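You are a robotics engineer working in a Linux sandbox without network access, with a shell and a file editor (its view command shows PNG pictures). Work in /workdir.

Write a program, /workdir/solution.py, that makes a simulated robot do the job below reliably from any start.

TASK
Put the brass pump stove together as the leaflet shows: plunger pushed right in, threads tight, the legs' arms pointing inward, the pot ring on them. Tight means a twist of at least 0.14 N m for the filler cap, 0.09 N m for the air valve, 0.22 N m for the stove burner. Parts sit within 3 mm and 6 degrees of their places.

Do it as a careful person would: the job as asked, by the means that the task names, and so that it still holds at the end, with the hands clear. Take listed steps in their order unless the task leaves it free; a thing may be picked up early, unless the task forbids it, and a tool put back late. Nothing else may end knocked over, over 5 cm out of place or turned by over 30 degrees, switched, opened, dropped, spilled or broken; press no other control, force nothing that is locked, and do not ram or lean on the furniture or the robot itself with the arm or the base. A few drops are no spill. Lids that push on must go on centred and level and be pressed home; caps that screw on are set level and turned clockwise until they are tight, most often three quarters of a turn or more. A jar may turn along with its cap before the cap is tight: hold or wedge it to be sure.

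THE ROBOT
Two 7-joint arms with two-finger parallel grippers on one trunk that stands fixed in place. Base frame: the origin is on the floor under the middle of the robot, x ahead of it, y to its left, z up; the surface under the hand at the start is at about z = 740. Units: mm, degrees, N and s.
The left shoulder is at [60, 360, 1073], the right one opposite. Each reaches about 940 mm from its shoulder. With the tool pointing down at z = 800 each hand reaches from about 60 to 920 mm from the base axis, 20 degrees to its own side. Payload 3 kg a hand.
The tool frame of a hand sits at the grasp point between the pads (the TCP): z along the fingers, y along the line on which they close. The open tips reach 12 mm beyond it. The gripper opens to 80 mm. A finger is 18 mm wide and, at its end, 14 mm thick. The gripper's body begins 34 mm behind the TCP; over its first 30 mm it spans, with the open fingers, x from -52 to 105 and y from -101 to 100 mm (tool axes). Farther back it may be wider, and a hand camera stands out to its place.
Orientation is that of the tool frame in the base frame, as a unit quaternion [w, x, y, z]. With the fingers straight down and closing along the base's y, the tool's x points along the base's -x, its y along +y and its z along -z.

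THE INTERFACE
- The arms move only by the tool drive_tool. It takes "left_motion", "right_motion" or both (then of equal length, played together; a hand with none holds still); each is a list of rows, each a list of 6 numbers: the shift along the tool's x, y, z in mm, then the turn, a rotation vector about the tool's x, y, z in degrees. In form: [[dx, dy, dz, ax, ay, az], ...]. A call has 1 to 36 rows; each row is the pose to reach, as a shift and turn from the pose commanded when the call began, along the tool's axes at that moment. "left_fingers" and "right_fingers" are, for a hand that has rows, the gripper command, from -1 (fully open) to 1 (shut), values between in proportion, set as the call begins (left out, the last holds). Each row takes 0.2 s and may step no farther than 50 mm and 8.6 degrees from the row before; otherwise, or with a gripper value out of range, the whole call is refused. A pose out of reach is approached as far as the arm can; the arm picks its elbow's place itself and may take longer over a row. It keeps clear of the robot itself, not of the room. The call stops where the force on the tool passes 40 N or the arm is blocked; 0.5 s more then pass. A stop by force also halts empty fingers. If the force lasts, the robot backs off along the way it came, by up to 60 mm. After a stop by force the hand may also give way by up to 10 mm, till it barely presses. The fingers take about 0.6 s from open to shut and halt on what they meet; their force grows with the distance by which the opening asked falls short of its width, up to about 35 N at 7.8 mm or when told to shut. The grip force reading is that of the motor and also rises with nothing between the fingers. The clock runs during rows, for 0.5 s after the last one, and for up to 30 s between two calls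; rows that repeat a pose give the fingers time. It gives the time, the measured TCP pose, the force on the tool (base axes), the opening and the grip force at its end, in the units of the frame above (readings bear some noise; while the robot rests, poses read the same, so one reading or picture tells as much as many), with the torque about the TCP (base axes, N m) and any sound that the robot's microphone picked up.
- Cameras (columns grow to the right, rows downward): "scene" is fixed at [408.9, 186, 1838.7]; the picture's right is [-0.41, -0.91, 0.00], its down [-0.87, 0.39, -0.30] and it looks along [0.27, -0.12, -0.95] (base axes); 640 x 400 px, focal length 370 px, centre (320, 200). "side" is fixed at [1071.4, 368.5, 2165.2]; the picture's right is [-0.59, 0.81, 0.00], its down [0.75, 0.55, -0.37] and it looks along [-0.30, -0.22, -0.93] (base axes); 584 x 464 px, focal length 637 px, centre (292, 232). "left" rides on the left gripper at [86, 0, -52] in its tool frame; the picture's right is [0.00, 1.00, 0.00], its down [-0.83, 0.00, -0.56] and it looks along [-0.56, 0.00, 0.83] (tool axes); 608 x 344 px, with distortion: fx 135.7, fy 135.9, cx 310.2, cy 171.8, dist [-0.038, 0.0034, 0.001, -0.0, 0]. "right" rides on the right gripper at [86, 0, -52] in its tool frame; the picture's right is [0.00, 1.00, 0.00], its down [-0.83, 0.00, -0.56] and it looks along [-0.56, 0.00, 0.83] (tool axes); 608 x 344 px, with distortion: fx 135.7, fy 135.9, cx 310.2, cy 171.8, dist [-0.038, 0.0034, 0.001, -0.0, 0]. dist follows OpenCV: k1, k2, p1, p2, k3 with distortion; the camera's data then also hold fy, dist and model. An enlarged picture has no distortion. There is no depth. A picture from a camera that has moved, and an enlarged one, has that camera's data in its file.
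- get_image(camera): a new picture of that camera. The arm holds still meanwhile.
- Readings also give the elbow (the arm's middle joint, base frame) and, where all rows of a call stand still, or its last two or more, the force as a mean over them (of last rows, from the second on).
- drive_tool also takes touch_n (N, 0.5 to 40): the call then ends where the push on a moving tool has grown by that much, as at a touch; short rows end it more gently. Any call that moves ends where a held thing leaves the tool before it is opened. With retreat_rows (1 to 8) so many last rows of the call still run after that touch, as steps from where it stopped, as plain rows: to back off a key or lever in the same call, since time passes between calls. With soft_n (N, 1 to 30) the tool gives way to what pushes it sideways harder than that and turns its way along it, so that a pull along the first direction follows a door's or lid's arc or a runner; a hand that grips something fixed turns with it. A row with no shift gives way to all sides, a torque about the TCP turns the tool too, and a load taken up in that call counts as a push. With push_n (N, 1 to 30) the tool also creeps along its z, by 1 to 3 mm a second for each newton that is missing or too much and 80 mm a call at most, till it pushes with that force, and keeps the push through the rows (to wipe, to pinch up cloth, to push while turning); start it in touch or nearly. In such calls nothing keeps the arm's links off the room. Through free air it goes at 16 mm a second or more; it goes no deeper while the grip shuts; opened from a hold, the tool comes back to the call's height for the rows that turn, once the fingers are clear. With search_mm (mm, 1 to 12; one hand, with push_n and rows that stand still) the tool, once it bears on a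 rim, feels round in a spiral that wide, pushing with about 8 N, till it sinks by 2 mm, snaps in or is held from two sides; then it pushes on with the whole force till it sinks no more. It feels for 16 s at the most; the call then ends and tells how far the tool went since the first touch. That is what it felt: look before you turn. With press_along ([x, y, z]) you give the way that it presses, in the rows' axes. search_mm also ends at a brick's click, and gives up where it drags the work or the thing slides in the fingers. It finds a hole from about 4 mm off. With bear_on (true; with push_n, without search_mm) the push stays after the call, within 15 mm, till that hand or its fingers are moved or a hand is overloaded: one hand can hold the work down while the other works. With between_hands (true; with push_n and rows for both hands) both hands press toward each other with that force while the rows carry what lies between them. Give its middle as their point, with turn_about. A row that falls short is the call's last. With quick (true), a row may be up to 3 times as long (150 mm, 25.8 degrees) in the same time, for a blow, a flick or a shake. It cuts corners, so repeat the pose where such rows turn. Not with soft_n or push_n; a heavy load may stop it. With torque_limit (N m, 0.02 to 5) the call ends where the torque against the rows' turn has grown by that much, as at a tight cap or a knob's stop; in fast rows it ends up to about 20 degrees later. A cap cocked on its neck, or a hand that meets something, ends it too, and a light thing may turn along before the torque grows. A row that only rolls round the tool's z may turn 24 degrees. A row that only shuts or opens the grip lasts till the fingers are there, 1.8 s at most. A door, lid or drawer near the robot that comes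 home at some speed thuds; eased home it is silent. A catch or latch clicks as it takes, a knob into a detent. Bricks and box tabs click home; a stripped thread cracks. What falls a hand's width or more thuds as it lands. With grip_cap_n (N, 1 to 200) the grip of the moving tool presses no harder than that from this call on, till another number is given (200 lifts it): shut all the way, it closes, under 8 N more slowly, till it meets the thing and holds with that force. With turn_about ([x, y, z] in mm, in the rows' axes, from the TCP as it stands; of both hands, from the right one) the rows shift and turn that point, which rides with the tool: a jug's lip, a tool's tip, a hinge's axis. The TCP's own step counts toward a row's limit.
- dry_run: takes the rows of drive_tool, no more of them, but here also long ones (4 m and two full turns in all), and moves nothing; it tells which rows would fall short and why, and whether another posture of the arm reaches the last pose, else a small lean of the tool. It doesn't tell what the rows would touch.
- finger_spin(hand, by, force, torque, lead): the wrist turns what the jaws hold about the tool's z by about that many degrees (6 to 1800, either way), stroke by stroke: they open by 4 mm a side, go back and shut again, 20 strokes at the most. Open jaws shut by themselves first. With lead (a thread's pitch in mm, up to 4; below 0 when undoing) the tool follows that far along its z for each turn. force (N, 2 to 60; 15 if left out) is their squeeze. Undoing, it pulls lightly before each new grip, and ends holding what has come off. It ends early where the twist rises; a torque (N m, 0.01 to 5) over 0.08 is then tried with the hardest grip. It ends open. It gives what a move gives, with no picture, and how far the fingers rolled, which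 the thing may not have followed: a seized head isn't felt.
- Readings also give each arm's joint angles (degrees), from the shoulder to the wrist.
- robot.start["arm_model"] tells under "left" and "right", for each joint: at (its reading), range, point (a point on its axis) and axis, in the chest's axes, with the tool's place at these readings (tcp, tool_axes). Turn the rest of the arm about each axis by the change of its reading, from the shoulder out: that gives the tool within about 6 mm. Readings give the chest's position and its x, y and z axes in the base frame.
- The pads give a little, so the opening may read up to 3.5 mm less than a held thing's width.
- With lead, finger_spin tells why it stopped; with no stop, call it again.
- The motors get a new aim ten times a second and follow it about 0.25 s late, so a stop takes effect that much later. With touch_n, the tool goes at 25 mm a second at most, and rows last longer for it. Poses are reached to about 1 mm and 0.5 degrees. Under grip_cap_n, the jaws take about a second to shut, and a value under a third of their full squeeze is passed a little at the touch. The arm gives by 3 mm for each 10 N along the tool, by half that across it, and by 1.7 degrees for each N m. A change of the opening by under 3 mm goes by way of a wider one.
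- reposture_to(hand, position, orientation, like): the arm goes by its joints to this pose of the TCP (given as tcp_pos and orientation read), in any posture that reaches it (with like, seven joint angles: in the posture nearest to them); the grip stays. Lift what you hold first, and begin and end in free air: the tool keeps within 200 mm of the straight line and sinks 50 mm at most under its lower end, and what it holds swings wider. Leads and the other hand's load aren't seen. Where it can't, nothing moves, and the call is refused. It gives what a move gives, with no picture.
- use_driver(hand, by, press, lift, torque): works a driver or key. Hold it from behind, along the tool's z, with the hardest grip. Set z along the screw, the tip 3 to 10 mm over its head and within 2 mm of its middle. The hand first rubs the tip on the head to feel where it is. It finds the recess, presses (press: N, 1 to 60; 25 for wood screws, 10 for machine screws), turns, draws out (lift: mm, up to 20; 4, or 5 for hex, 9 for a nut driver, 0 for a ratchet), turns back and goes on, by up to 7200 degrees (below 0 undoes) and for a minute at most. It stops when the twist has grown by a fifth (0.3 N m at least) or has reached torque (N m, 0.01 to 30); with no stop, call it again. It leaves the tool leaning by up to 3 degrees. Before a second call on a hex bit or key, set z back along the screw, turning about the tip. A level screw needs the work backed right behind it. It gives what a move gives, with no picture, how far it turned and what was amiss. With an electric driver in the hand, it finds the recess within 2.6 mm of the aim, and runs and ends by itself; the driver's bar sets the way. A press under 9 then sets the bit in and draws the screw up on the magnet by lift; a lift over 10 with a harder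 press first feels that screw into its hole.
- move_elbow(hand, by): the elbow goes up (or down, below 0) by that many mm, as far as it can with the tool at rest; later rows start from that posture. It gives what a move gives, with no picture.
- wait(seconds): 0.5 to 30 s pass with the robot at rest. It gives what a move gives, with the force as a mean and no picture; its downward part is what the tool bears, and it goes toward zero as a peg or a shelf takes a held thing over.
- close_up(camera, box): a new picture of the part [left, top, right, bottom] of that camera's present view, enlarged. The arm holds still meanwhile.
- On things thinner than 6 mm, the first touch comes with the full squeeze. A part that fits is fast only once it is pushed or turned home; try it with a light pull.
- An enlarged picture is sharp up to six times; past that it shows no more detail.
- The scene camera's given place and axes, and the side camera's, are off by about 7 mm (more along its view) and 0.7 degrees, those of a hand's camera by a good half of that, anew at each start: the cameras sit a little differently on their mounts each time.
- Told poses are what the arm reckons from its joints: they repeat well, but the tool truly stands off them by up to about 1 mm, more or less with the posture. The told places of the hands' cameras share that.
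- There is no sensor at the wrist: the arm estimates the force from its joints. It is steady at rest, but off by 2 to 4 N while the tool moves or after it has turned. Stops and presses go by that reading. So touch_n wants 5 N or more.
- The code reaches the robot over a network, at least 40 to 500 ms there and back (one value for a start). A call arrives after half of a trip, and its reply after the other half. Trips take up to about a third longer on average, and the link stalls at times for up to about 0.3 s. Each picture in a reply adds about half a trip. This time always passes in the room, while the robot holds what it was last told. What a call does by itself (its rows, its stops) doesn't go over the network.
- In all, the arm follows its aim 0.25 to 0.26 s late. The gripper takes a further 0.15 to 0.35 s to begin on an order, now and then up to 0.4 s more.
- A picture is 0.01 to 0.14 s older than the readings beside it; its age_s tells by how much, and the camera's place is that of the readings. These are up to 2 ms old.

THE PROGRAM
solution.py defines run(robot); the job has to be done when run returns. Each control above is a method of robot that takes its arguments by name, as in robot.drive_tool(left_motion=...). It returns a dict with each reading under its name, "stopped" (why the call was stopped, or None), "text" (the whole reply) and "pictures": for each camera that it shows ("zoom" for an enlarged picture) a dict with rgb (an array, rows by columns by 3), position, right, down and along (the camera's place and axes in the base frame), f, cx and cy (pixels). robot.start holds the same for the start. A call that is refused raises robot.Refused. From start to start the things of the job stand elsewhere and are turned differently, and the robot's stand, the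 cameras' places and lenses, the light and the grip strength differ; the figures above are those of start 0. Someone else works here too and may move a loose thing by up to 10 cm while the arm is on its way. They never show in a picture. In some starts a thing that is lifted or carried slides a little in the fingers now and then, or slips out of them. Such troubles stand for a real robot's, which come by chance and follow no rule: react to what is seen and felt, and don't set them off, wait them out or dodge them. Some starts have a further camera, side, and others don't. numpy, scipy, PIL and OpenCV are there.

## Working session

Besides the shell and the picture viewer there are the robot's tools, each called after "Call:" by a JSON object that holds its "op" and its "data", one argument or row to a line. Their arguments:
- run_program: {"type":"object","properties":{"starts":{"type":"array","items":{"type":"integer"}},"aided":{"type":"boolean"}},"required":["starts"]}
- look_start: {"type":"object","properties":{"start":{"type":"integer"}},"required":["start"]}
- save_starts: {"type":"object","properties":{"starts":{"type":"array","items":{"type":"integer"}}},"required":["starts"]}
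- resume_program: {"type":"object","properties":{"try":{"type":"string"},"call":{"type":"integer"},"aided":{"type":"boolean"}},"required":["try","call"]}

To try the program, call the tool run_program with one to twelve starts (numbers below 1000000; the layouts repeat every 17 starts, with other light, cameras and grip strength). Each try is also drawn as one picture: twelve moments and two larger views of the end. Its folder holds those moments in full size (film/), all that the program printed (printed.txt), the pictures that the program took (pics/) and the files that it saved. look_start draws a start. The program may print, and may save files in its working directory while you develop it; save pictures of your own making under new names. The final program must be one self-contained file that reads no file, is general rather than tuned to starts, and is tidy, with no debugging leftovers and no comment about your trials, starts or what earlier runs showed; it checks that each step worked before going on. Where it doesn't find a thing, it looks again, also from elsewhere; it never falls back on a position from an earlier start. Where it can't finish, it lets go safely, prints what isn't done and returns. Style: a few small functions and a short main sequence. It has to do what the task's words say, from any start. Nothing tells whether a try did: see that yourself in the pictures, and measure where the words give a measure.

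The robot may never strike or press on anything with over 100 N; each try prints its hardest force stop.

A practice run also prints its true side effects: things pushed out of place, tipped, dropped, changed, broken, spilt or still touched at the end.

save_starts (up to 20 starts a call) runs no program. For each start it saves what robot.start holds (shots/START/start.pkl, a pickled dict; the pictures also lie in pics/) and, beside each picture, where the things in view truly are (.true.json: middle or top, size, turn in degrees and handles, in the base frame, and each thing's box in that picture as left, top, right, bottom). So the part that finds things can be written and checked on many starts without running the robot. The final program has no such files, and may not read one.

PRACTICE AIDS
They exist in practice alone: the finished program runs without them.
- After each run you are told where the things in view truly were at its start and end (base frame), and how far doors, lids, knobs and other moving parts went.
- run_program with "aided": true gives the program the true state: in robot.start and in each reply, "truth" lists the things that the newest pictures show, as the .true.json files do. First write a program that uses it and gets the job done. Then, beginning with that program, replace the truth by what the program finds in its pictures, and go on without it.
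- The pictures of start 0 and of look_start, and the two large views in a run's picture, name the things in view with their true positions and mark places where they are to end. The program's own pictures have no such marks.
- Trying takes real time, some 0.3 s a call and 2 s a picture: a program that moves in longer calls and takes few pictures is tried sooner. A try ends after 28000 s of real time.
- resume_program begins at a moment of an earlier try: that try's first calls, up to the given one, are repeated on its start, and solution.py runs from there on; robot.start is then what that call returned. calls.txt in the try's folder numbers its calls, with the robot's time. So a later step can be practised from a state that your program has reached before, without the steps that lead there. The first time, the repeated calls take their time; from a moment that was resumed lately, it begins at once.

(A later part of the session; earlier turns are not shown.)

```bash
cd /workdir; cat src/j_handle.py src/k_job.py; cat dev/ed.py dev/off.py dev/t6.py dev/why.py dev/t5.py
```

```text
# ---------------------------------------------------------------- handling


def take(room, thing, grasp):
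    """Brings the hand to the thing, looks once more, and shuts the fingers on it."""
    arm, planned = grasp.arm, thing.middle
    arm.set_fingers(max(grasp.opening, 0))
    travel(room, arm, thing.pose @ grasp.at @ shift(z=-STAND_OFF))
    sight(arm, thing)
    if distance(thing.middle, planned) > 4 and thing is not arm.other.load:
        raise Trouble(f"the {thing.name} has moved")
    pose = thing.pose @ grasp.at
    near = pose @ shift(z=-28)
    arm.follow(arm.line(arm.pose, near, 5) + arm.line(near, pose, 4), touch_n=14)
    if distance(arm.pose[:3, 3], pose[:3, 3]) > 3:
        raise Trouble(f"the fingers met something beside the {thing.name}")
    arm.set_fingers(0)
    if abs(arm.width - grasp.width) > min(3.5, grasp.width / 2):
        arm.set_fingers(grasp.opening)
        raise Trouble(f"the fingers missed the {thing.name}")
    if thing is arm.other.load:
        let_go(arm.other)
    arm.load, arm.hold, arm.held_width = thing, inv(arm.pose) @ thing.pose, arm.width


def lift(arm):
    if arm.glide(shift(z=STAND_OFF) @ arm.pose, 6):
        raise Trouble(f"the {arm.load.name} does not come free")


def let_go(arm):
    arm.load = None
    arm.set_fingers(arm.width + 12)
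    arm.glide(arm.pose @ shift(z=-STAND_OFF))


def carry(room, arm, goals):
    """Brings the load over the easiest of the goals, and tells which that is."""
    grasp = Grasp(arm, inv(arm.hold), arm.width, 0)
    goal = best_goal(grasp, arm.load, goals, Obstacles(room, arm, arm.load), 0)[1]
    if not goal:
        raise Trouble(f"the {arm.load.name} cannot be brought to its place as it is held")
    travel(room, arm, goal.hover() @ grasp.at)
    return goal


def lower(arm, goal, depth=-2.5, touch=7):
    """Moves the load along its axis toward the goal till it touches. Tells how many mm it stays short of it."""
    near, end = (goal.pose @ shift(z=way) @ inv(arm.hold) for way in (goal.way, depth))
    arm.glide(near, 5, touch_n=15)
    arm.follow([near, near] + arm.line(near, end, 1.5), touch_n=touch)
    return (inv(goal.pose) @ arm.load.pose)[2, 3]


def meeting_goals(giver):
    """Poses in the air in which a part turns its top to the other hand."""
    return [Goal(shift(x, 0, TABLE + z) @ turn(x=90 * giver.sign) @ turn(z=spin), 0, z / 100 - x / 100)
            for x, z, spin in product((640, 590), (250, 320), ANY_SIDE)]


def fetch(room, thing, goals):
    """Gives an arm that holds the thing so that it can reach one of the goals, or None if it is hemmed in.

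    A thing that lies upside down is passed from one hand to the other.
    """
    grasp = plan(room, thing, goals, room.arms)
    if not grasp and thing.pose[2, 2] < -0.2:
        giver = min(room.arms, key=lambda arm: distance(arm.shoulder, thing.middle))
        if first := plan(room, thing, meeting_goals(giver), [giver]):
            take(room, thing, first)
            lift(giver)
            carry(room, giver, meeting_goals(giver))
            if not (grasp := plan(room, thing, goals, [giver.other])):
                raise Trouble(f"the other hand cannot take the {thing.name}")
    if grasp:
        take(room, thing, grasp)
        lift(grasp.arm)
    return grasp and grasp.arm


def free_goals(room, thing, shunned, stance=EYE):
    """Goals on level, roomy spots, away from the shunned points."""
    spots, radius = CELLS[::4, ::4].reshape(-1, 3), np.abs(apply(stance, thing.shape.skin)[:, :2]).max()
    floors = np.array([floor_under(spots + [*(radius + 12) * side, 0]) for side in polygon(12)])
    points = np.concatenate([shunned, *(other.points for other in known(thing, *BOARDS)),
                             *(board.points[board.points[:, 2] > TABLE + 14] for board in known(TANK, *PARTS))])
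    space = np.minimum(cKDTree(points[:, :2]).query(spots[:, :2])[0] - 20, room.from_edge(spots)) - radius
    reach = np.min([distance(spots[:, :2], arm.shoulder[:2]) for arm in room.arms], 0)
    cost = 60 / space.clip(1, 80) + ((reach - 700).clip(0) / 50) ** 2 + distance(spots, thing.middle) / 200
    cost[(space < 10) | (np.ptp(floors, axis=0) > 0)] = np.inf
    lowest = apply(stance, thing.shape.skin)[:, 2].min()
    return [Goal(shift(*spots[k, :2], floors[0, k] - lowest) @ turn(z=spin) @ stance, 6 * stance[2, 2], cost[k])
            for k in np.argsort(cost)[:24:4] if np.isfinite(cost[k]) for spin in range(0, 360, 45)]


def set_down(room, arm, goals):
    thing, goal = arm.load, carry(room, arm, goals)
    if thing is not TANK:
        sight_load(arm)
    lower(arm, goal, -4, 15 if thing is TANK else 6)
    let_go(arm)
    refind(room, thing)


def refind(room, thing):
    if thing.pose is None or not inspect(room, thing):
        search(room, thing)


def move(room, thing, goals):
    arm = fetch(room, thing, goals)
    if not arm:
        raise Trouble(f"the {thing.name} cannot be moved")
    set_down(room, arm, goals)


def drag_board(room, pose):
    """Slides the burner board to a pose by the plunger's empty cradle."""
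    board = BURNER_BOARD
    board.riders = on_board(board)
    grasp = plan(room, board, [Goal(pose, 0)], room.arms)
    if not grasp:
        raise Trouble("the burner board cannot be taken hold of")
    take(room, board, grasp)
    grasp.arm.glide(pose @ inv(grasp.arm.hold), 4, touch_n=20)
    let_go(grasp.arm)
    sight(grasp.arm, board)
    board.riders = ()


def on_board(board):
    return [part for part in known(TANK, *BOARDS) if part.points[:, 2].min() > TABLE + 8
            and BOARD.contains(apply(inv(board.pose), [part.middle]) * [1, 1, 0] + UP)[0]]


def board_aside(room, thing, goals):
    """The nearest free pose of the burner board at which its legs leave room to take the thing, or None."""
    board, home = BURNER_BOARD, BURNER_BOARD.pose
    board.riders = on_board(board)
    others = cKDTree(np.concatenate([other.points for other in known(board, *board.riders)]))
    slack, found = min(others.query(board.points)[0].min() - 2, 10), None
    for way in sorted(product(range(-90, 1, 30), range(-180, 181, 30), [0]), key=np.linalg.norm)[1:]:
        swept = np.concatenate([board.points + share * np.array(way) for share in (0.3, 0.6, 1)])
        if found is None and others.query(swept)[0].min() > slack and room.from_edge(swept).min() > 10:
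            board.move_to(shift(*way) @ home)
            grasp = plan(room, thing, goals, room.arms)
            found = board.pose if grasp and grasp.opening > grasp.width + 10 else None
            board.move_to(home)
    board.riders = ()
    return found


def make_way(room, thing, goals):
    """Moves aside what keeps the hands from the thing or from its place."""
    wanted = np.r_[thing.points, apply(goals[0].hover(), thing.shape.shell)]
    gaps = {other: distance(wanted, other.middle).min() for other in loose_parts() if other is not thing}
    for other in sorted(gaps, key=gaps.get):
        if gaps[other] < 160 and plan(room, thing, goals + meeting_goals(room.arms[0]) + meeting_goals(room.arms[1])
                                      if thing.pose[2, 2] < -0.5 else goals, room.arms, other):
            return move(room, other, free_goals(room, other, np.r_[widened(wanted, 60), stove_zone(TANK.pose)]))
    pose = board_aside(room, thing, goals) if PLUNGER in TANK.riders else None
    if pose is None:
        raise Trouble(f"no hand can get at the {thing.name}")
    drag_board(room, pose)


# ---------------------------------------------------------------- a good place for the tank


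def loose_parts():
    return [part for part in (CAP, VALVE, DISH, BURNER, RING, SPREADER) if part in known(*TANK.riders)]


def widened(points, by):
    return (thin(points, 20)[:, None] + by * np.c_[polygon(8), np.zeros(8)]).reshape(-1, 3)


def stove_zone(pose):
    """Points all over the room that the work on a tank at that pose needs."""
    return widened(apply(pose, np.r_[TANK.shape.shell, np.outer(range(120, 281, 20), [1, 0, 0])]), 45)


def in_the_way(pose):
    return [part for part in loose_parts() if distance(part.points[:, :2], pose[:2, 3]).min() < 108
            or distance(part.points[:, :2], apply(pose, (100, 0, 0))[:2]).min() < 35]


def tank_cost(room, pose, tall):
    """How awkward the job is with the tank at a pose, with those tall things about."""
    left, right = room.arms
    sockets = apply(pose, [at[:3, 3] for at in SOCKETS])
    far = np.array([distance(apply(pose, NECK[:3, 3])[:2], left.shoulder[:2]) - 700,
                    *(distance(pose[:2, 3], arm.shoulder[:2]) - 710 for arm in room.arms),
                    distance(sockets[:, :2], right.shoulder[:2]).max() - 750])
    pushes = [pose @ upright(x, 0, 43, 180) for x in (120, 200)]
    hemmed = any(any_within(hand_boxes(20, 34, 12), apply(inv(push), tall)) for push in pushes)
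    strain = sum(min(right.posture(push).strain, 10) + max(push[1, 3] - 60, 0) / 100 for push in pushes)
    return ((far.clip(0) / 45) ** 2).sum() + 4 * strain + 20 * hemmed


def tank_goals(room):
    """Goals at the best place for the tank, the best first; none if it is best left alone."""
    fixed = np.concatenate([thing.points for thing in known(TANK, *TANK.riders, *loose_parts())])
    tall, tree = fixed[fixed[:, 2] > TABLE + 16], cKDTree(fixed)
    best, least = [], tank_cost(room, TANK.pose, tall) - 2
    for x, y in product(range(640, 801, 20), range(-120, 141, 20)):
        poses = [shift(x, y, TABLE) @ turn(z=yaw) for yaw in ANY_SIDE]
        goals = sorted((Goal(pose, 8, tank_cost(room, pose, tall) + sum(5 if part is VALVE else 2.5 for part in in_the_way(pose)))
                        for pose in poses if room.from_edge(points := apply(pose, TANK.shape.shell)).min() > 8
                        and tree.query(points, distance_upper_bound=15)[0].min() > 14), key=lambda goal: goal.cost)
        if goals and goals[0].cost < least:
            best, least = goals, goals[0].cost
    return best


def place_tank(room):
    """Stands the tank where both hands can work on it, having moved aside what lies there."""
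    for _ in range(3):
        goals = tank_goals(room)
        if not goals:
            return
        for part in sorted(in_the_way(goals[0].pose), key=lambda part: -part.points[:, 2].max()):
            move(room, part, free_goals(room, part, stove_zone(goals[0].pose)))
        move(room, TANK, [Goal(goal.pose, goal.way, min(goal.cost - goals[0].cost, 15))
                          for goal in goals if not in_the_way(goal.pose)])


# ---------------------------------------------------------------- putting the stove together


def seat_goals(part):
    return [Goal(TANK.pose @ part.seat @ turn(z=spin), part.entry + 5) for spin in part.spins]


def seat_error(part):
    """How far a part stands off its seat: along its axis, across it, and in degrees."""
    off = inv(TANK.pose @ part.seat) @ part.pose
    spin = 0 if part.spins == ANY_SIDE else np.abs(wrap(heading(off[:3, 0]) - np.array(part.spins))).min()
    return off[2, 3], np.hypot(*off[:2, 3]), max(angle(off[:3, 2], UP), spin)


def thread_length(part):
    return part.thread.turns * part.thread.lead if part.thread else 0


def insert(room, arm):
    """Sets the held part on its seat or thread, feeling for the opening where it meets a rim."""
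    part, goal = arm.load, carry(room, arm, seat_goals(arm.load))
    seat, rest = inv(TANK.pose) @ goal.pose, thread_length(part)
    for _ in range(3):
        sight_load(arm)
        sight(arm, TANK)
        goal.pose = TANK.pose @ seat
        short = lower(arm, goal, rest - 3)
        if short > rest + 2:
            arm.drive(np.zeros((3, 6)), push_n=7, search_mm=4, press_along=(-arm.hold[:3, 2]).tolist())
            short = seat_error(part)[0]
        if short < rest + 2:
            return let_go(arm)
        arm.glide(arm.pose @ shift(*(goal.way - short) * arm.hold[:3, 2]), 4)
        arm.glide(goal.hover() @ inv(arm.hold))
    raise Trouble(f"the {part.name} does not go into its place")


def free_yaws(room, arm, part):
    """The cost, and the lowest and highest yaw, of the longest free swing of the hand about a part on its thread."""
    obstacles, grip = Obstacles(room, arm, part), part.grips[0]
    point = apply(TANK.pose @ part.seat @ grip.at @ PADS, UP)
    posture, boxes = arm.posture(upright(*point)), hand_boxes(grip.width, grip.width + 12, 2)
    yaws = np.arange(-140, 141, 10) - posture.roll - 45 * arm.sign
    runs, _ = ndimage.label([obstacles.admit(upright(*point, yaw), boxes) for yaw in yaws])
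    if not runs.any():
        return np.inf, 0, 0
    low, high = yaws[runs == np.bincount(runs)[1:].argmax() + 1][[0, -1]]
    return 4 * posture.strain - (high - low) / 100 + distance(arm.pose[:3, 3], point) / 1000, low, high


def screw(room, part):
    """Turns a part clockwise, stroke by stroke, till the twist that lets off on opening shows it tight."""
    thread, grip, period = part.thread, part.grips[0], part.period or 1
    (_, low, high), arm = min(((free_yaws(room, arm, part), arm) for arm in room.arms), key=lambda pair: pair[0])
    if high - low < period + 25:
        raise Trouble(f"there is no room to turn the {part.name}")
    free = 360 * np.clip((seat_error(part)[0] + 1.5) / thread.lead, 0, thread.turns) - 30
    yaw, turned, twists = high - (high - heading(part.pose[:3, 0])) % period, 0, []

    def on_part():
        rise = max(free - turned, 0) / 360 * thread.lead
        return upright(*apply(TANK.pose @ part.seat @ grip.at @ PADS, rise * UP), yaw)

    arm.set_fingers(grip.width + 12)
    travel(room, arm, shift(z=STAND_OFF) @ on_part())
    sight(arm, TANK)
    arm.glide(shift(z=22) @ on_part(), 5)
    arm.glide(on_part(), 3, touch_n=14)
    while max(twists, default=0) < thread.tight * 1.25 and sum(twist > 0.08 for twist in twists) < 3:
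        if turned > 360 * (thread.turns + 1.5):
            let_go(arm)
            raise Trouble(f"the {part.name} does not get tight")
        if yaw - low < 20:
            back = (high - yaw) // period * period
            yaw += back
            arm.roll(-back)
            sight(arm, TANK)
            arm.glide(on_part())
        arm.set_fingers(0, 22 if part is VALVE else 200)
        by = arm.roll(min(yaw - low, max(free - turned, 30)), thread.lead, torque_limit=0.4)
        yaw, turned, held = yaw - by, turned + by, arm.twist
        arm.set_fingers(grip.width + 12)
        twists.append(held - arm.twist)
    part.pose = shift(*(TANK.pose @ part.seat)[:3, 3]) @ turn(z=yaw)
    let_go(arm)
    return max(twists)


def check_seat(room, part):
    """Looks at a part on the stove, and tells how far it stands off its seat."""
    arm = min(room.arms, key=lambda arm: distance(arm.pose[:3, 3], part.middle))
    arm.open_wide()
    before = TANK.pose
    sight(arm, TANK)
    part.pose = TANK.pose @ inv(before) @ part.pose
    shot, axis = arm.shoot(part.points), (TANK.pose @ part.seat)[:3, 2]
    across = unit(cross(axis, part.middle - shot.eye))
    freedom = block_diag([0.4 * cross(across, axis), 2 * across, 3 * axis], [*3 * AXES, 10 * axis])
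    track(part, shot, part.middle, axis * bool(part.period), np.array([across, axis]), freedom)
    return seat_error(part)


def is_on_thread(part):
    along, across, tilt = seat_error(part)
    return part.thread and abs(along) < thread_length(part) + 2.5 and across < 3 and tilt < 12


def fit_part(room, part):
    """Brings one part from wherever it lies onto its seat, tightens it, and checks how it sits."""
    if not is_on_thread(part):
        for _ in range(3):
            if arm := fetch(room, part, seat_goals(part)):
                break
            make_way(room, part, seat_goals(part))
        else:
            raise Trouble(f"no hand can get at the {part.name}")
        insert(room, arm)
        check_seat(room, part)
    if is_on_thread(part):
        screw(room, part)
        check_seat(room, part)
    along, across, degrees = seat_error(part)
    if np.hypot(along, across) > 2.5 or degrees > 6:
        raise Trouble(f"the {part.name} sits {np.hypot(along, across):.1f} mm and {degrees:.0f} degrees off its place")
    TANK.riders = (*TANK.riders, part)


def recover(room, things):
    """Frees the hands after a trouble, and looks anew where the things are."""
    for arm in sorted(room.arms, key=lambda arm: bool(arm.load)):
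        if arm.load in (None, *BOARDS) and arm.pose[0, 3] > arm.home[0, 3] + 20:
            let_go(arm)
    for thing in things:
        refind(room, thing)


def persist(room, step, *things):
    """Tries a step till it has worked, or till there is little hope that it will."""
    for attempt in range(5):
        try:
            if attempt:
                recover(room, (TANK, *things))
            return step(room, *things) or True
        except Trouble as trouble:
            print(f"Trouble: {trouble}.")
    return False


def run(robot):
    room, shots = survey(robot)
    find_all(room, shots)
    del shots
    persist(room, place_tank)
    for part in PARTS:
        if not persist(room, fit_part, part):
            break
    for arm in room.arms:
        travel(room, arm, arm.home)
def sub(f,a,b):
    f='/workdir/src/'+[x for x in __import__('os').listdir('/workdir/src') if x.startswith(f)][0]
    s=open(f).read();assert s.count(a)==1,(f,s.count(a),a);open(f,'w').write(s.replace(a,b))
def func(f,name,new):
    "replace a top-level function or class"
    import re
    f='/workdir/src/'+[x for x in __import__('os').listdir('/workdir/src') if x.startswith(f)][0]
    s=open(f).read();m=re.search(r'^(def|class) '+name+r'\b.*?(?=\n\n\n|\Z)',s,re.S|re.M);assert m,name
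    open(f,'w').write((s[:m.start()]+new.strip('\n')+s[m.end():]).replace('\n\n\n\n\n\n','\n\n\n'))
# offline helpers on recorded surveys
import sys,glob,pickle,time,json;sys.path.insert(0,'/workdir/dev');sys.path.insert(0,'/workdir')
from mont import mont
for f in sorted(glob.glob('/workdir/src/*.py')):exec(compile(open(f).read(),f,'exec'))
np.set_printoptions(suppress=True,linewidth=200,precision=2)
STARTS=(0,2,3,4,5,7,8,9,11,12,14,16)
class FakeRobot:
    def __init__(s,n):s.start=pickle.load(open(f'/workdir/shots/{n}/start.pkl','rb'))
def load(n,cache=True):
    L=pickle.load(open(f'/workdir/runs/020_start{n}/log.pkl','rb'));r=FakeRobot(n);A={s:Arm(r,s) for s in('left','right')};V=[];F={};truth={}
    for p in L:
        a=A[p['side']];a.pose,a.width=p['tool'],p['width']
        if p['tag']=='fing':F[a]=p;continue
        V.append((a,Shot(p,a.pose@MOUNT,a.screens())));V[-1][1].tag=p['tag']
        for t in p.get('truth') or []:truth[t['name'],tuple(t['centre'])]=t
    for f in glob.glob(f'/workdir/shots/{n}/pics/*.true.json'):
        j=json.load(open(f))
        for t in (j if isinstance(j,list) else j['things']):truth[t['name'],tuple(t['centre'])]=t
    fn=f'/workdir/runs/020_start{n}/mounts.pkl'
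    if cache:
        M=pickle.load(open(fn,'rb'))
        for a,s in V:s.pose=s.pose@inv(MOUNT)@M[a.side]
    else:
        calibrate(V,F);pickle.dump({s:a.mount for s,a in A.items()},open(fn,'wb'))
    return A,[s for _,s in V],list(truth.values())
def draw(shot,items,s=1,flip=True,gam=.7):
    im=cv2.resize((255*(shot.rgb/255)**gam).astype('u1'),None,fx=s,fy=s,interpolation=cv2.INTER_CUBIC)
    for k,(sh,T) in enumerate(items):
        pts,px,n,d,w=shot.trace(sh,T,items[:k]+items[k+1:])
        if len(px)==0:continue
        _,m=shot.nearest_edges(px,n,d,max(.9,.4*shot.scale(apply(T,sh.middle))))
        for u,q in zip(px,m):
            x,y=np.round((u+.5)*s-.5).astype(int);im[y,x]=(0,255,0) if q>.4 else (255,0,255)
    return im[::-1,::-1].copy() if flip else im
NAME={'brass stove tank':TANK,'pump plunger':PLUNGER,'spirit dish':DISH,'flame ring':RING,'flame spreader':SPREADER,'pot ring':POT_RING,'filler cap':CAP,'air valve':VALVE,'stove burner':BURNER,'burner board':BURNER_BOARD,'grate board':GRATE_BOARD,'stove leg':LEGS[0]}
def centre(th,P=None):return apply(th.pose if P is None else P,(th.shape.low+th.shape.high)/2)
def tpose(t):
    th=NAME[t['name']];R=turn(z=t['yaw']+90*(th in BOARDS))
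    if th is PLUNGER:R=R@turn(x=-90)
    elif th in LEGS:R=R@turn(y=-2)
    elif t['tilt']==180:R=R@turn(x=180)
    return shift(*t['centre'])@R@shift(*-centre(th,EYE))
# offline: whole job with a perfect kinematic robot and no vision
from off import *
import off
def fake_drive(s,rows,**o):
    rows=np.array(rows,float);d=np.diff(np.r_[np.zeros((1,6)),rows],axis=0)
    assert len(rows)<=36 and np.linalg.norm(d[:,:3],axis=1).max()<=50,rows
    R=Rotation.from_rotvec(np.r_[np.zeros((1,3)),rows[:,3:]],degrees=True);m=np.degrees((R[:-1].inv()*R[1:]).magnitude()).max()
    assert m<=(8.6 if np.abs(rows[:,3:5]).max()>0 else 24),m
    CL[0]+=.2*len(rows)+.8;s.note_pose(s.pose@as_pose(rows[-1]+[0,0,0,0,0,0]))
    if sys._getframe(2).f_code.co_name=='lower':s.note_pose(s.pose@s.hold@shift(z=3)@inv(s.hold))
    return False
def fake_fingers(s,opening,force=200):
    L=sys._getframe(1).f_locals;s.twist=0;CL[0]+=1.5
    s.width=min(opening,80) or (L.get('grasp') or L['grip']).width
def fake_roll(s,deg,lead=0,**o):
    r=real_roll(s,deg,lead,**o);s.twist=.4*(deg==30);return r
real_roll=Arm.roll;Arm.drive,Arm.set_fingers,Arm.roll=fake_drive,fake_fingers,fake_roll;Arm.shoot=lambda s,*a:type('S',(),dict(eye=(s.pose@MOUNT)[:3,3],pose=s.pose@MOUNT))
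off.track=lambda *a,**k:None
def fake_inspect(room,thing):
    arm=min(room.arms,key=lambda arm:distance(arm.shoulder,thing.middle));arm.open_wide()
    for pose in viewpoints(room,arm,thing):travel(room,arm,pose)
    thing.move_to(settled(thing,thing.pose));return True
off.inspect=fake_inspect
def wrapf(name,show):
    f=getattr(off,name)
    def g(*a,**k):
        r=f(*a,**k);O.append(show(r,*a));return r
    setattr(off,name,g)
short=lambda t:t.name.split()[-1][:4] if t is not POT_RING else 'pot'
lean=lambda a:('^%d'%angle(a.pose[:3,2],-UP))*int(angle(a.pose[:3,2],-UP)>4)
wrapf('take',lambda r,room,t,g:'%s:%s%s%s'%(short(t),g.arm.side[0].upper(),lean(g.arm),'!'*int(g.opening<g.width+10)))
wrapf('carry',lambda r,room,a,goals:'>'+lean(a)+('(%d,%d,%d)'%(*r.pose[:2,3],heading(r.pose[:3,0])))*int(r.pose[2,3]<760 and a.load not in LEGS))
wrapf('drag_board',lambda r,room,p:'(%d,%d)'%tuple(p[:2,3]))
O=[];CL=[0]
def setup(n):
    r=FakeRobot(n);arms=[Arm(r,s) for s in('left','right')];arms[0].other,arms[1].other=arms[::-1]
    for a in arms:a.pose=a.home
    like={1:3,15:3,6:0,10:0,13:0}.get(n,n);P,R=pickle.load(open(f'/workdir/runs/020_start{like}/found.pkl','rb'));room=Room.__new__(Room);room.__dict__=R;room.arms=arms
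    for t in (*BOARDS,TANK,*PARTS):t.pose,t.riders=P.get(t.name),()
    T={}
    for f in glob.glob(f'/workdir/shots/{n}/pics/*.true.json'):
        j=json.load(open(f))
        for t in (j if isinstance(j,list) else j['things']):T[t['name']]=t
    for k,t in T.items():
        th=NAME.get(k)
        if th and (like!=n or t['tilt']==180 or th.pose is None or th is VALVE):
            th.pose=tpose(t)
            if t['tilt']==73:th.pose=shift(*t['centre'])@turn(z=100)@turn(x=73)@shift(z=-34)
            th.pose=settled(th,th.pose)
    for t,at in ON_BURNER_BOARD.items():t.pose=BURNER_BOARD.pose@at
    return r,room
for n in map(int,sys.argv[1:] if __name__=='__main__' else []):
    O.clear();CL[0]=0;t0=time.time();r,room=setup(n)
    off.survey=lambda r:(room,[]);off.find_all=lambda room,s:[fake_inspect(room,t) for t in(TANK,POT_RING,RING,DISH,BURNER,SPREADER,CAP,VALVE)];off.print=lambda *a:O.append('\n   '+str(a[0]))
    try:run(r)
    except Trouble as e:O.append('FATAL '+str(e))
    print(n,'cpu%d sim%d'%(time.time()-t0,CL[0]),' '.join(O).replace(' >','>').replace('> ',' '),flush=True)
from t6 import *
from collections import Counter
def why(self,pose,boxes):
    posture=self.arm.posture(pose)
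    if not np.isfinite(posture.strain):return 'reach'
    if self.admit(pose,boxes):return ''
    def who(p):
        return min([(distance(apply(t.pose,t.shape.skin),p).min(),short(t)) for t in known()]+[(.1,'room/arm')])[1]
    q=apply(inv(pose),self.points);q[:,1]=abs(q[:,1])
    for k,b in enumerate(boxes):
        m=((q>=b[0])&(q<=b[1])).all(1)&(self.points[:,2]>743)
        if m.any():return 'box%d:%s'%(k,who(self.points[m][0]))
    balls=np.r_[apply(pose,[(0,0,-165),(0,0,-215)]),apply(posture.forearm,FOREARM)];d,i=self.tree.query(balls);m=d<[58,58,80,72,72,72,72]
    if m.any():return 'ball%d:%s'%(m.argmax(),who(self.points[i[m.argmax()]]))
    return 'table/wall'
def explain(room,th,goals,arms=None,k=6):
    G=grasps(th,arms or room.arms);print(th.name,len(G))
    for g in G[:k]:
        ob=Obstacles(room,g.arm,th);e=eased(g,th,ob);B=hand_boxes(g.width,g.width+8,1.5)
        s=[(i,w) for i,q in enumerate(ways_in(th.pose@g.at@shift(z=-4.5))) if (w:=why(ob,q,B))][:3]
        if e:
            B=hand_boxes(g.width,g.width+12,3);s=Counter()
            for goal in goals:
                poses=[goal.pose@shift(z=way)@e.at for way in np.linspace(0,goal.way,4)]
                s[next(('%d %s'%(i,w) for i,p in enumerate((*poses,goal.hover()@e.at,*ways_in(poses[0])[1:5])) if (w:=why(ob,p,B))),'OK')]+=1
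        print('  ',g.arm.side[0],round(g.cost,1),lean_and_yaw(th.pose@g.at).round(),dict(s))
# offline: finder without close looks; saves poses for the planner test
from off import *
def inspect(room,thing):
    thing.move_to(settled(thing,thing.pose));return True
import off;off.inspect=inspect;off.search=lambda r,t:print("MISSING",t.name)
for n in map(int,sys.argv[1:]):
    A,S,T=load(n);S=[s for s in S if s.tag=='pan']
    for th in known():th.pose=None
    t0=time.time();room=Room(None,S);find_all(room,S);o=[]
    for th in known():
        ts=[t for t in T if NAME.get(t['name']) is th or th in LEGS and t['name']=='stove leg']
        t=min(ts,key=lambda t:distance(centre(th),t['centre']));e=distance(centre(th),t['centre']);a=abs(angle(th.pose[:3,2],UP)-t['tilt'])
        if e>2.3 or a>4:o.append('%s e%.1f a%.0f'%(th.name,e,a))
    print(n,'t%.0f'%(time.time()-t0),len(known()),room.walls,'|'.join(o),flush=True)
    pickle.dump(({t.name:t.pose for t in known()},room.__dict__),open(f'/workdir/runs/020_start{n}/found.pkl','wb'))
```

```bash
cd /workdir; cat lay.py | head -40; cat solution.py | tail -60; ls runs | tail -30
```

```text
import json,glob,pickle,numpy as np
T={}
for s in range(17):
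    d={}
    for f in glob.glob(f'shots/{s}/pics/*.true.json'):
        j=json.load(open(f))
        for t in (j if isinstance(j,list) else j['things']):
            d[(t['name'],tuple(t['centre']))]=t
    T[s]=list(d.values())
names=sorted({t['name'] for s in T for t in T[s]})
if __name__=='__main__':
  for n in names:
    print(n, {tuple(t['size']) for s in T for t in T[s] if t['name']==n})
    print(' | '.join(f"{s}:"+';'.join('%d,%d,%d y%d'%(*t['centre'],t['yaw'])+(' T%d'%t['tilt'] if t['tilt'] else '') for t in T[s] if t['name']==n) for s in T))
  for s in range(17):
    p=pickle.load(open(f'shots/{s}/start.pkl','rb'))
    print(s,p['chest position'],p['left_tcp_pos'],p['right_tcp_pos'],p['arm_model']['left']['point'][0],[(k,v['position'].round().tolist(),v['f'],v['rgb'].shape[:2]) for k,v in p['pictures'].items() if k!='right'])
        return bool(reply["stopped"])

    def follow(self, poses, **options):
        """Goes through the poses, in as few calls as may be, and tells whether it was stopped."""
        while poses:
            rows = (as_row(inv(self.pose) @ pose) for pose in poses[:36])
            rows = list(takewhile(lambda row: np.linalg.norm(row[3:]) < 150, rows))
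            if self.drive(rows, **options):
                return True
            poses = poses[len(rows):]
        return False

    def glide(self, goal, step=8, **options):
        return self.follow(self.line(self.pose, goal, step), **options)

    def set_fingers(self, opening, force=200):
        self.drive([np.zeros(6)], grip_cap_n=force, **{f"{self.side}_fingers": 1 - min(opening, 80) / 40})

    def screens(self):
        """The hand and its load, as what hides things from the camera."""
        own = [(PALM, EYE), *((ONE_FINGER, at) for at in finger_places(self.width))]
        return [(shape, self.pose @ at) for shape, at in own]

    def enlarge(self, middle, width):
        """An enlarged picture about a pixel. Its camera's place also gives the steadiest reading of the pose."""
        half = self.frame / 2 * np.clip(width / self.frame[0], 1 / 6, 1)
        middle = np.clip(middle, half, self.frame - half)
        corners = np.r_[middle - half, middle + half].round().astype(int).tolist()
        picture = self.robot.close_up(camera=self.side, box=corners)["pictures"]["zoom"]
        axes = Rotation.from_matrix(np.c_[picture["right"], picture["down"], picture["along"]])
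        self.pose = as_pose([*picture["position"], *axes.as_rotvec(degrees=True)]) @ inv(MOUNT)
        return picture

    def shoot(self, points, margin=10):
        """A shot that frames the points, with so many mm to spare."""
        rays = apply(inv(self.pose @ self.mount), points)[:, None] + margin * np.c_[SQUARE, np.zeros(4)]
        flat = (rays[..., :2] / np.maximum(rays[..., 2:], 20)).reshape(-1, 2)
        squared, (k1, k2, *_) = (flat ** 2).sum(1, keepdims=True), self.lens["dist"]
        pixels = flat * (1 + k1 * squared + k2 * squared ** 2) * self.lens["f"] + [self.lens["cx"], self.lens["cy"]]
        width = (np.ptp(pixels, axis=0) * self.frame[0] / self.frame).max()
        picture = self.enlarge((pixels.min(0) + pixels.max(0)) / 2, width)
        return Shot(picture, self.pose @ self.mount, self.screens())

    def panorama(self):
        """Four enlarged pictures joined into one wide shot."""
        tiles = [self.enlarge(middle, 156) for middle in product((235, 385), (96, 180))]
        return Shot(joined(tiles, (1140, 650)), self.pose @ self.mount, self.screens())


def run(robot):
    import pickle
    arms=[Arm(robot,s) for s in('left','right')];L=[]
    for a,o in(arms,arms[::-1]):
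        o.glide(o.home,45)
        for x,y,yaw,lean in((550,110,-12,0),(710,130,-10,12),(720,350,8,12),(550,360,10,0)):
            a.glide(upright(x,a.sign*y,1080,a.sign*yaw)@turn(y=-lean)@shift(*-MOUNT[:3,3]),45)
            s=a.panorama();L.append(dict(side=a.side,tag='pan',rgb=s.rgb,f=s.focal,cx=s.centre[0]+.5,cy=s.centre[1]+.5,tool=a.pose,width=a.width))
            if y>300:L.append(dict(a.enlarge((310,236),180),side=a.side,tag='fing',tool=a.pose,width=a.width))
            r=robot.close_up(camera=a.side,box=[200,140,420,264]);L.append(dict(r['pictures']['zoom'],side=a.side,tag='cal',tool=a.pose,width=a.width,truth=r.get('truth')))
    pickle.dump(L,open('log.pkl','wb'))
007_start16
007_start2
007_start4
007_start5
007_start7
007_start9
008_start10
009_start10
010_start6
011_start6
012_start6
013_start6
014_start6
015_start6
016_start6
017_start6
018_start6
019_start11
020_start0
020_start11
020_start12
020_start14
020_start16
020_start2
020_start3
020_start4
020_start5
020_start7
020_start8
020_start9
```

View /workdir/start0/pics/000_scene.png

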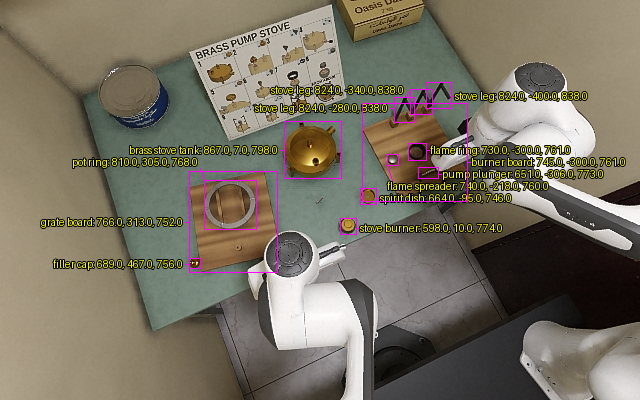

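```bash
cd /workdir; python lay.py | head -26; cat shots/6/pics/000_scene.true.json | head -c 900; ls runs/020_start0 runs/018_start6; tail -c 1500 runs/018_start6/printed.txt
```

```text
air valve {(28.0, 12.0, 28.0)}
0:710,51,754 y109 | 1:754,504,766 y-10 | 2:921,236,754 y-84 | 3:568,380,754 y116 | 4:921,293,754 y151 | 5:752,431,754 y79 | 6:600,223,754 y-157 | 7:572,221,754 y66 | 8:651,452,766 y50 | 9:703,138,754 y-144 | 10:696,198,754 y-142 | 11:873,65,754 y14 | 12:704,212,766 y-22 | 13:574,232,754 y-136 | 14:590,441,754 y-77 | 15:604,527,754 y24 | 16:573,88,754 y65
brass stove tank {(205.0, 175.0, 116.0)}
0:867,7,798 y-66 | 1:776,99,798 y-108 | 2:776,10,798 y86 | 3:811,85,798 y16 | 4:701,39,798 y138 | 5:866,-7,798 y-78 | 6:815,9,798 y-138 | 7:865,10,798 y-90 | 8:884,28,798 y-100 | 9:850,-20,798 y31 | 10:776,22,798 y-112 | 11:705,-2,798 y-3 | 12:790,-69,798 y179 | 13:806,6,798 y-147 | 14:766,48,798 y138 | 15:816,99,798 y-180 | 16:800,-11,798 y20
burner board {(240.0, 270.0, 42.0)}
0:745,-300,761 y-90 | 1:754,-198,761 y-83 | 2:755,-311,761 y-80 | 3:745,-200,761 y-90 | 4:745,-250,761 y-90 | 5:747,-291,761 y-85 | 6:746,-325,761 y-92 | 7:743,-298,761 y-88 | 8:745,-250,761 y-90 | 9:745,-300,761 y-90 | 10:746,-275,761 y-89 | 11:745,-250,761 y-90 | 12:745,-300,761 y-90 | 13:745,-300,761 y-90 | 14:747,-266,761 y-89 | 15:745,-200,761 y-90 | 16:758,-315,761 y-96
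filler cap {(30.0, 30.0, 22.0)}
0:689,467,756 y-123 T28 | 1:572,357,751 y50 | 2:676,445,751 y-17 | 3:889,226,757 y-2 T30 | 4:803,233,763 y133 | 5:595,373,751 y-52 | 6:646,119,751 y-104 | 7:760,155,757 y71 T33 | 8:653,244,757 y-73 T34 | 9:664,440,751 y-123 | 10:627,492,751 y72 | 11:591,434,751 y-84 | 12:692,447,751 y-60 | 13:590,301,751 y-175 | 14:621,328,757 y159 T31 | 15:643,176,751 y41 | 16:691,440,751 y48 T180
flame ring {(55.0, 55.0, 18.0)}
0:730,-300,761 y-90 | 1:742,-172,761 y92 | 2:741,-314,761 y-80 | 3:739,-217,761 y-1 | 4:730,-250,761 y-90 | 5:707,-201,761 y-36 | 6:731,-324,761 y-92 | 7:728,-299,761 y-88 | 8:733,-203,761 y-105 | 9:747,-222,761 y115 | 10:731,-276,761 y-89 | 11:801,-150,761 y100 | 12:721,-214,761 y-161 | 13:730,-300,761 y-90 | 14:773,-152,761 y-73 | 15:730,-200,761 y-90 | 16:744,-313,761 y-96
flame spreader {(32.0, 32.0, 17.0)}
0:740,-218,760 y99 | 1:827,-113,760 y-28 | 2:901,-246,748 y51 | 3:687,-360,748 y146 | 4:600,-160,755 y-70 T32 | 5:692,-62,748 y132 | 6:698,-428,760 y115 | 7:660,-77,748 y142 | 8:585,-91,748 y-121 | 9:731,-470,748 y-36 T180 | 10:592,-333,748 y-77 | 11:928,-228,748 y-72 | 12:713,-451,748 y118 | 13:771,-453,748 y-163 | 14:563,-313,748 y-77 T180 | 15:868,-60,748 y152 | 16:817,-483,748 y-92
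grate board {(240.0, 270.0, 24.0)}
0:766,313,752 y-101 | 1:732,399,752 y-99 | 2:765,280,752 y-90 | 3:778,354,752 y-87 | 4: | 5: | 6:765,280,752 y-90 | 7:754,288,752 y-90 | 8:748,367,752 y-96 | 9:728,270,752 y-93 | 10:775,326,752 y-94 | 11:777,331,752 y-88 | 12:761,281,752 y-89 | 13:765,280,752 y-90 | 14:771,337,752 y-94 | 15:782,405,752 y-88 | 16:757,268,752 y-97
pot ring {(156.0, 156.0, 13.0)}
0:810,305,768 y-101 | 1:777,392,768 y-99 | 2:810,280,768 y-90 | 3:823,357,768 y-87 | 4:799,352,768 y-92 | 5:810,280,768 y-90 | 6:810,280,768 y-90 | 7:799,288,768 y-90 | 8:792,362,768 y-96 | 9:773,267,768 y-93 | 10:820,323,768 y-94 | 11:865,207,756 y-86 T7 | 12:830,156,758 y165 T9 | 13:810,280,768 y-90 | 14:815,334,768 y-94 | 15:827,407,768 y-88 | 16:802,262,768 y-97
pump plunger {(22.0, 22.0, 91.0)}
0:651,-306,773 y-180 T90 | 1:661,-214,773 y-173 T90 | 2:663,-333,773 y-170 T90 | 3:651,-206,773 y-180 T90 | 4:651,-255,773 y-180 T90 | 5:653,-304,773 y-175 T90 | 6:651,-327,773 y178 T90 | 7:649,-307,773 y-178 T90 | 8:651,-256,773 y-180 T90 | 9:651,-306,773 y-180 T90 | 10:651,-283,773 y-179 T90 | 11:651,-256,773 y-180 T90 | 12:651,-306,773 y-180 T90 | 13:651,-306,773 y-180 T90 | 14:653,-274,773 y-178 T90 | 15:651,-206,773 y-180 T90 | 16:664,-311,773 y174 T90
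spirit dish {(48.0, 48.0, 12.0)}
0:664,-95,746 y-141 | 1:645,367,758 y142 | 2:603,270,746 y17 | 3:589,448,746 y162 | 4:645,437,758 y170 | 5:618,251,753 y-165 T23 | 6:673,205,758 y-90 | 7:633,99,746 y39 | 8:714,517,746 y-44 | 9:630,-37,746 y-118 | 10:600,386,746 y-132 | 11:585,286,746 y-112 | 12:638,-40,746 y133 | 13:702,460,746 y62 | 14:780,456,758 y-92 | 15:601,275,746 y73 | 16:620,193,758 y38
stove burner {(48.0, 48.0, 68.0)}
0:598,10,774 y166 | 1:644,-312,786 y111 | 2:627,12,774 y105 | 3:794,-373,774 y145 | 4:877,-149,786 y-157 | 5:659,1,760 y-147 T73 | 6:586,-20,774 y0 | 7:733,-97,774 y-152 | 8:728,6,774 y-120 | 9:680,-483,760 y172 T73 | 10:598,83,774 y133 | 11:775,-402,774 y-162 | 12:635,-88,774 y-108 T180 | 13:689,-42,760 y141 T73 | 14:938,-219,774 y-134 | 15:582,-37,774 y2 | 16:667,-415,786 y79
stove leg {(54.0, 7.0, 173.0)}
0:824,-280,838 y0 T2;824,-340,838 y0 T2;824,-400,838 y0 T2 | 1:831,-168,838 y7 T2;838,-228,838 y7 T2;845,-288,838 y7 T2 | 2:830,-279,838 y10 T2;840,-338,838 y10 T2;850,-397,838 y10 T2 | 3:824,-180,838 y0 T2;824,-240,838 y0 T2;824,-300,838 y0 T2 | 4:824,-230,838 y0 T2;824,-290,838 y0 T2;824,-350,838 y0 T2 | 5:824,-265,838 y5 T2;829,-325,838 y5 T2;834,-385,838 y5 T2 | 6:826,-307,838 y-2 T2;824,-367,838 y-2 T2;822,-427,838 y-2 T2 | 7:822,-276,838 y2 T2;823,-336,838 y2 T2;825,-396,838 y2 T2 | 8:824,-230,838 y0 T2;824,-290,838 y0 T2;824,-350,838 y0 T2 | 9:824,-280,838 y0 T2;824,-340,838 y0 T2;824,-400,838 y0 T2 | 10:824,-254,838 y1 T2;825,-314,838 y1 T2;827,-374,838 y1 T2 | 11:824,-230,838 y0 T2;824,-290,838 y0 T2;824,-350,838 y0 T2 | 12:824,-280,838 y0 T2;824,-340,838 y0 T2;824,-400,838 y0 T2 | 13:824,-280,838 y0 T2;824,-340,838 y0 T2;824,-400,838 y0 T2 | 14:826,-244,838 y1 T2;827,-304,838 y1 T2;829,-364,838 y1 T2 | 15:824,-180,838 y0 T2;824,-240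,838 y0 T2;824,-300,838 y0 T2 | 16:839,-302,838 y-6 T2;833,-362,838 y-6 T2;827,-422,838 y-6 T2
0 [0.0, -0.0, 1073.0] [502.3, 191.4, 1030.4] [578.5, -252.8, 1093.2] [60.0, 360.0, 0.0] [('scene', [409.0, 186.0, 1839.0], 369.9, (400, 640)), ('left', [416.0, 192.0, 1083.0], 135.7, (344, 608)), ('side', [1071.0, 368.0, 2165.0], 637.4, (464, 584))]
1 [-0.1, 0.0, 1072.9] [481.5, 266.4, 1055.4] [567.3, -190.0, 1106.8] [60.0, 360.0, 0.0] [('scene', [970.0, -406.0, 1650.0], 402.6, (400, 640)), ('left', [395.0, 266.0, 1108.0], 135.7, (344, 608)), ('side', [525.0, 278.0, 1817.0], 474.5, (464, 584))]
{"time_s": 0.0, "things": [{"name": "brass stove tank", "centre": [815.0, 9.0, 798.0], "size": [205.0, 175.0, 116.0], "yaw": -138.0, "tilt": 0, "foot_top_z": [740.0, 856.0], "box": [296, 121, 366, 199]}, {"name": "pump plunger", "centre": [651.0, -327.0, 773.0], "size": [22.0, 22.0, 91.0], "yaw": 178.0, "tilt": 90, "foot_top_z": [761.0, 785.0], "box": [344, 292, 372, 330]}, {"name": "spirit dish", "centre": [673.0, 205.0, 758.0], "size": [48.0, 48.0, 12.0], "yaw": -90.0, "tilt": 0, "foot_top_z": [752.0, 764.0], "box": [237, 125, 256, 143]}, {"name": "flame ring", "centre": [731.0, -324.0, 761.0], "size": [55.0, 55.0, 18.0], "yaw": -92.0, "tilt": 0, "foot_top_z": [752.0, 770.0], "box": [372, 278, 396, 302]}, {"name": "flame spreader", "centre": [698.0, -428.0, 760.0], "size": [32.0, 32.0, 17.0], "yaw": 115.0, "tilt": 0, "foot_top_z": [752.0, 769.0], "box": [392, 330, 407, 345]}, {"name": runs/018_start6:
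calls.txt
film
film.png
log.pkl
pics
printed.txt
solution.py

runs/020_start0:
calls.txt
film
film.png
found.pkl
log.pkl
mounts.pkl
pics
printed.txt
solution.py
much as was asked; the commanded pose now lies on the row's line, as far along as the tool got [0.2 0.  6.6]
touch M-0.25 [1.1, 1.2, -1.6] w 54.4 z 907.6 [727.0, 3.0, 898.0] -91.0 0 tank -140.0 q7 18.3
left M-0.06 [2.0, 0.3, -1.0] w 70.3 z 974.7 [727.0, 3.0, 898.0] -91.0 0 tank -140.0 q7 19.8
pre M-0.14 [0.2, 1.5, -0.1] w 31.1 z 933.6 [726.0, 3.0, 925.0] 115.0 1 tank -140.0 q7 19.4
move right [727.   2. 915.] stopped in row 13 (right hand): the force on the tool changed by as much as was asked; the commanded pose now lies on the row's line, as far along as the tool got [0.4 0.6 5.3]
touch M0.14 [3.7, -0.6, 2.3] w 31.1 z 920.3 [727.0, 3.0, 912.0] 115.0 0 tank -140.0 q7 19.1
left M0.04 [1.5, 0.6, -1.5] w 48.1 z 975.7 [726.0, 3.0, 912.0] 115.0 0 tank -140.0 q7 19.9
grip M0.14 [2.3, 0.8, 2.4] w 5.9 z 766.8 [747.0, -324.0, 761.0] -92.0 0 tank -140.0 q7 -19.4
[-20, -40, 0] M0.18 [1.3, -0.3, 0.5] w 5.9 z 767.0 [726.0, -364.0, 761.0] -92.0 0 tank -140.0 q7 -24.4
[-50, -110, 0] M0.36 [0.7, 0.9, 0.3] w 5.9 z 767.5 [697.0, -433.0, 761.0] -92.0 0 tank -140.0 q7 -33.0
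[-50, -140, 0] M0.24 [0.4, 0.6, -1.5] w 5.9 z 767.2 [696.0, -464.0, 761.0] -92.0 0 tank -140.0 q7 -35.8
[-20, -40, 0] M-0.14 [2.3, -1.0, 0.9] w 5.9 z 767.5 [728.0, -367.0, 761.0] -93.0 0 tank -140.0 q7 -22.9
[0, 0, 0] M-0.21 [1.3, -0.9, 3.7] w 5.9 z 767.4 [746.0, -324.0, 761.0] -92.0 0 tank -140.0 q7 -19.5
open M-0.10 [0.2, -0.3, 0.5] w 23.9 z 766.5 [746.0, -324.0, 761.0] -92.0 0 tank -140.0 q7 -20.0
real 105.51718330383301Exception ignored on flushing sys.stdout:
BrokenPipeError: [Errno 32] Broken pipe
```

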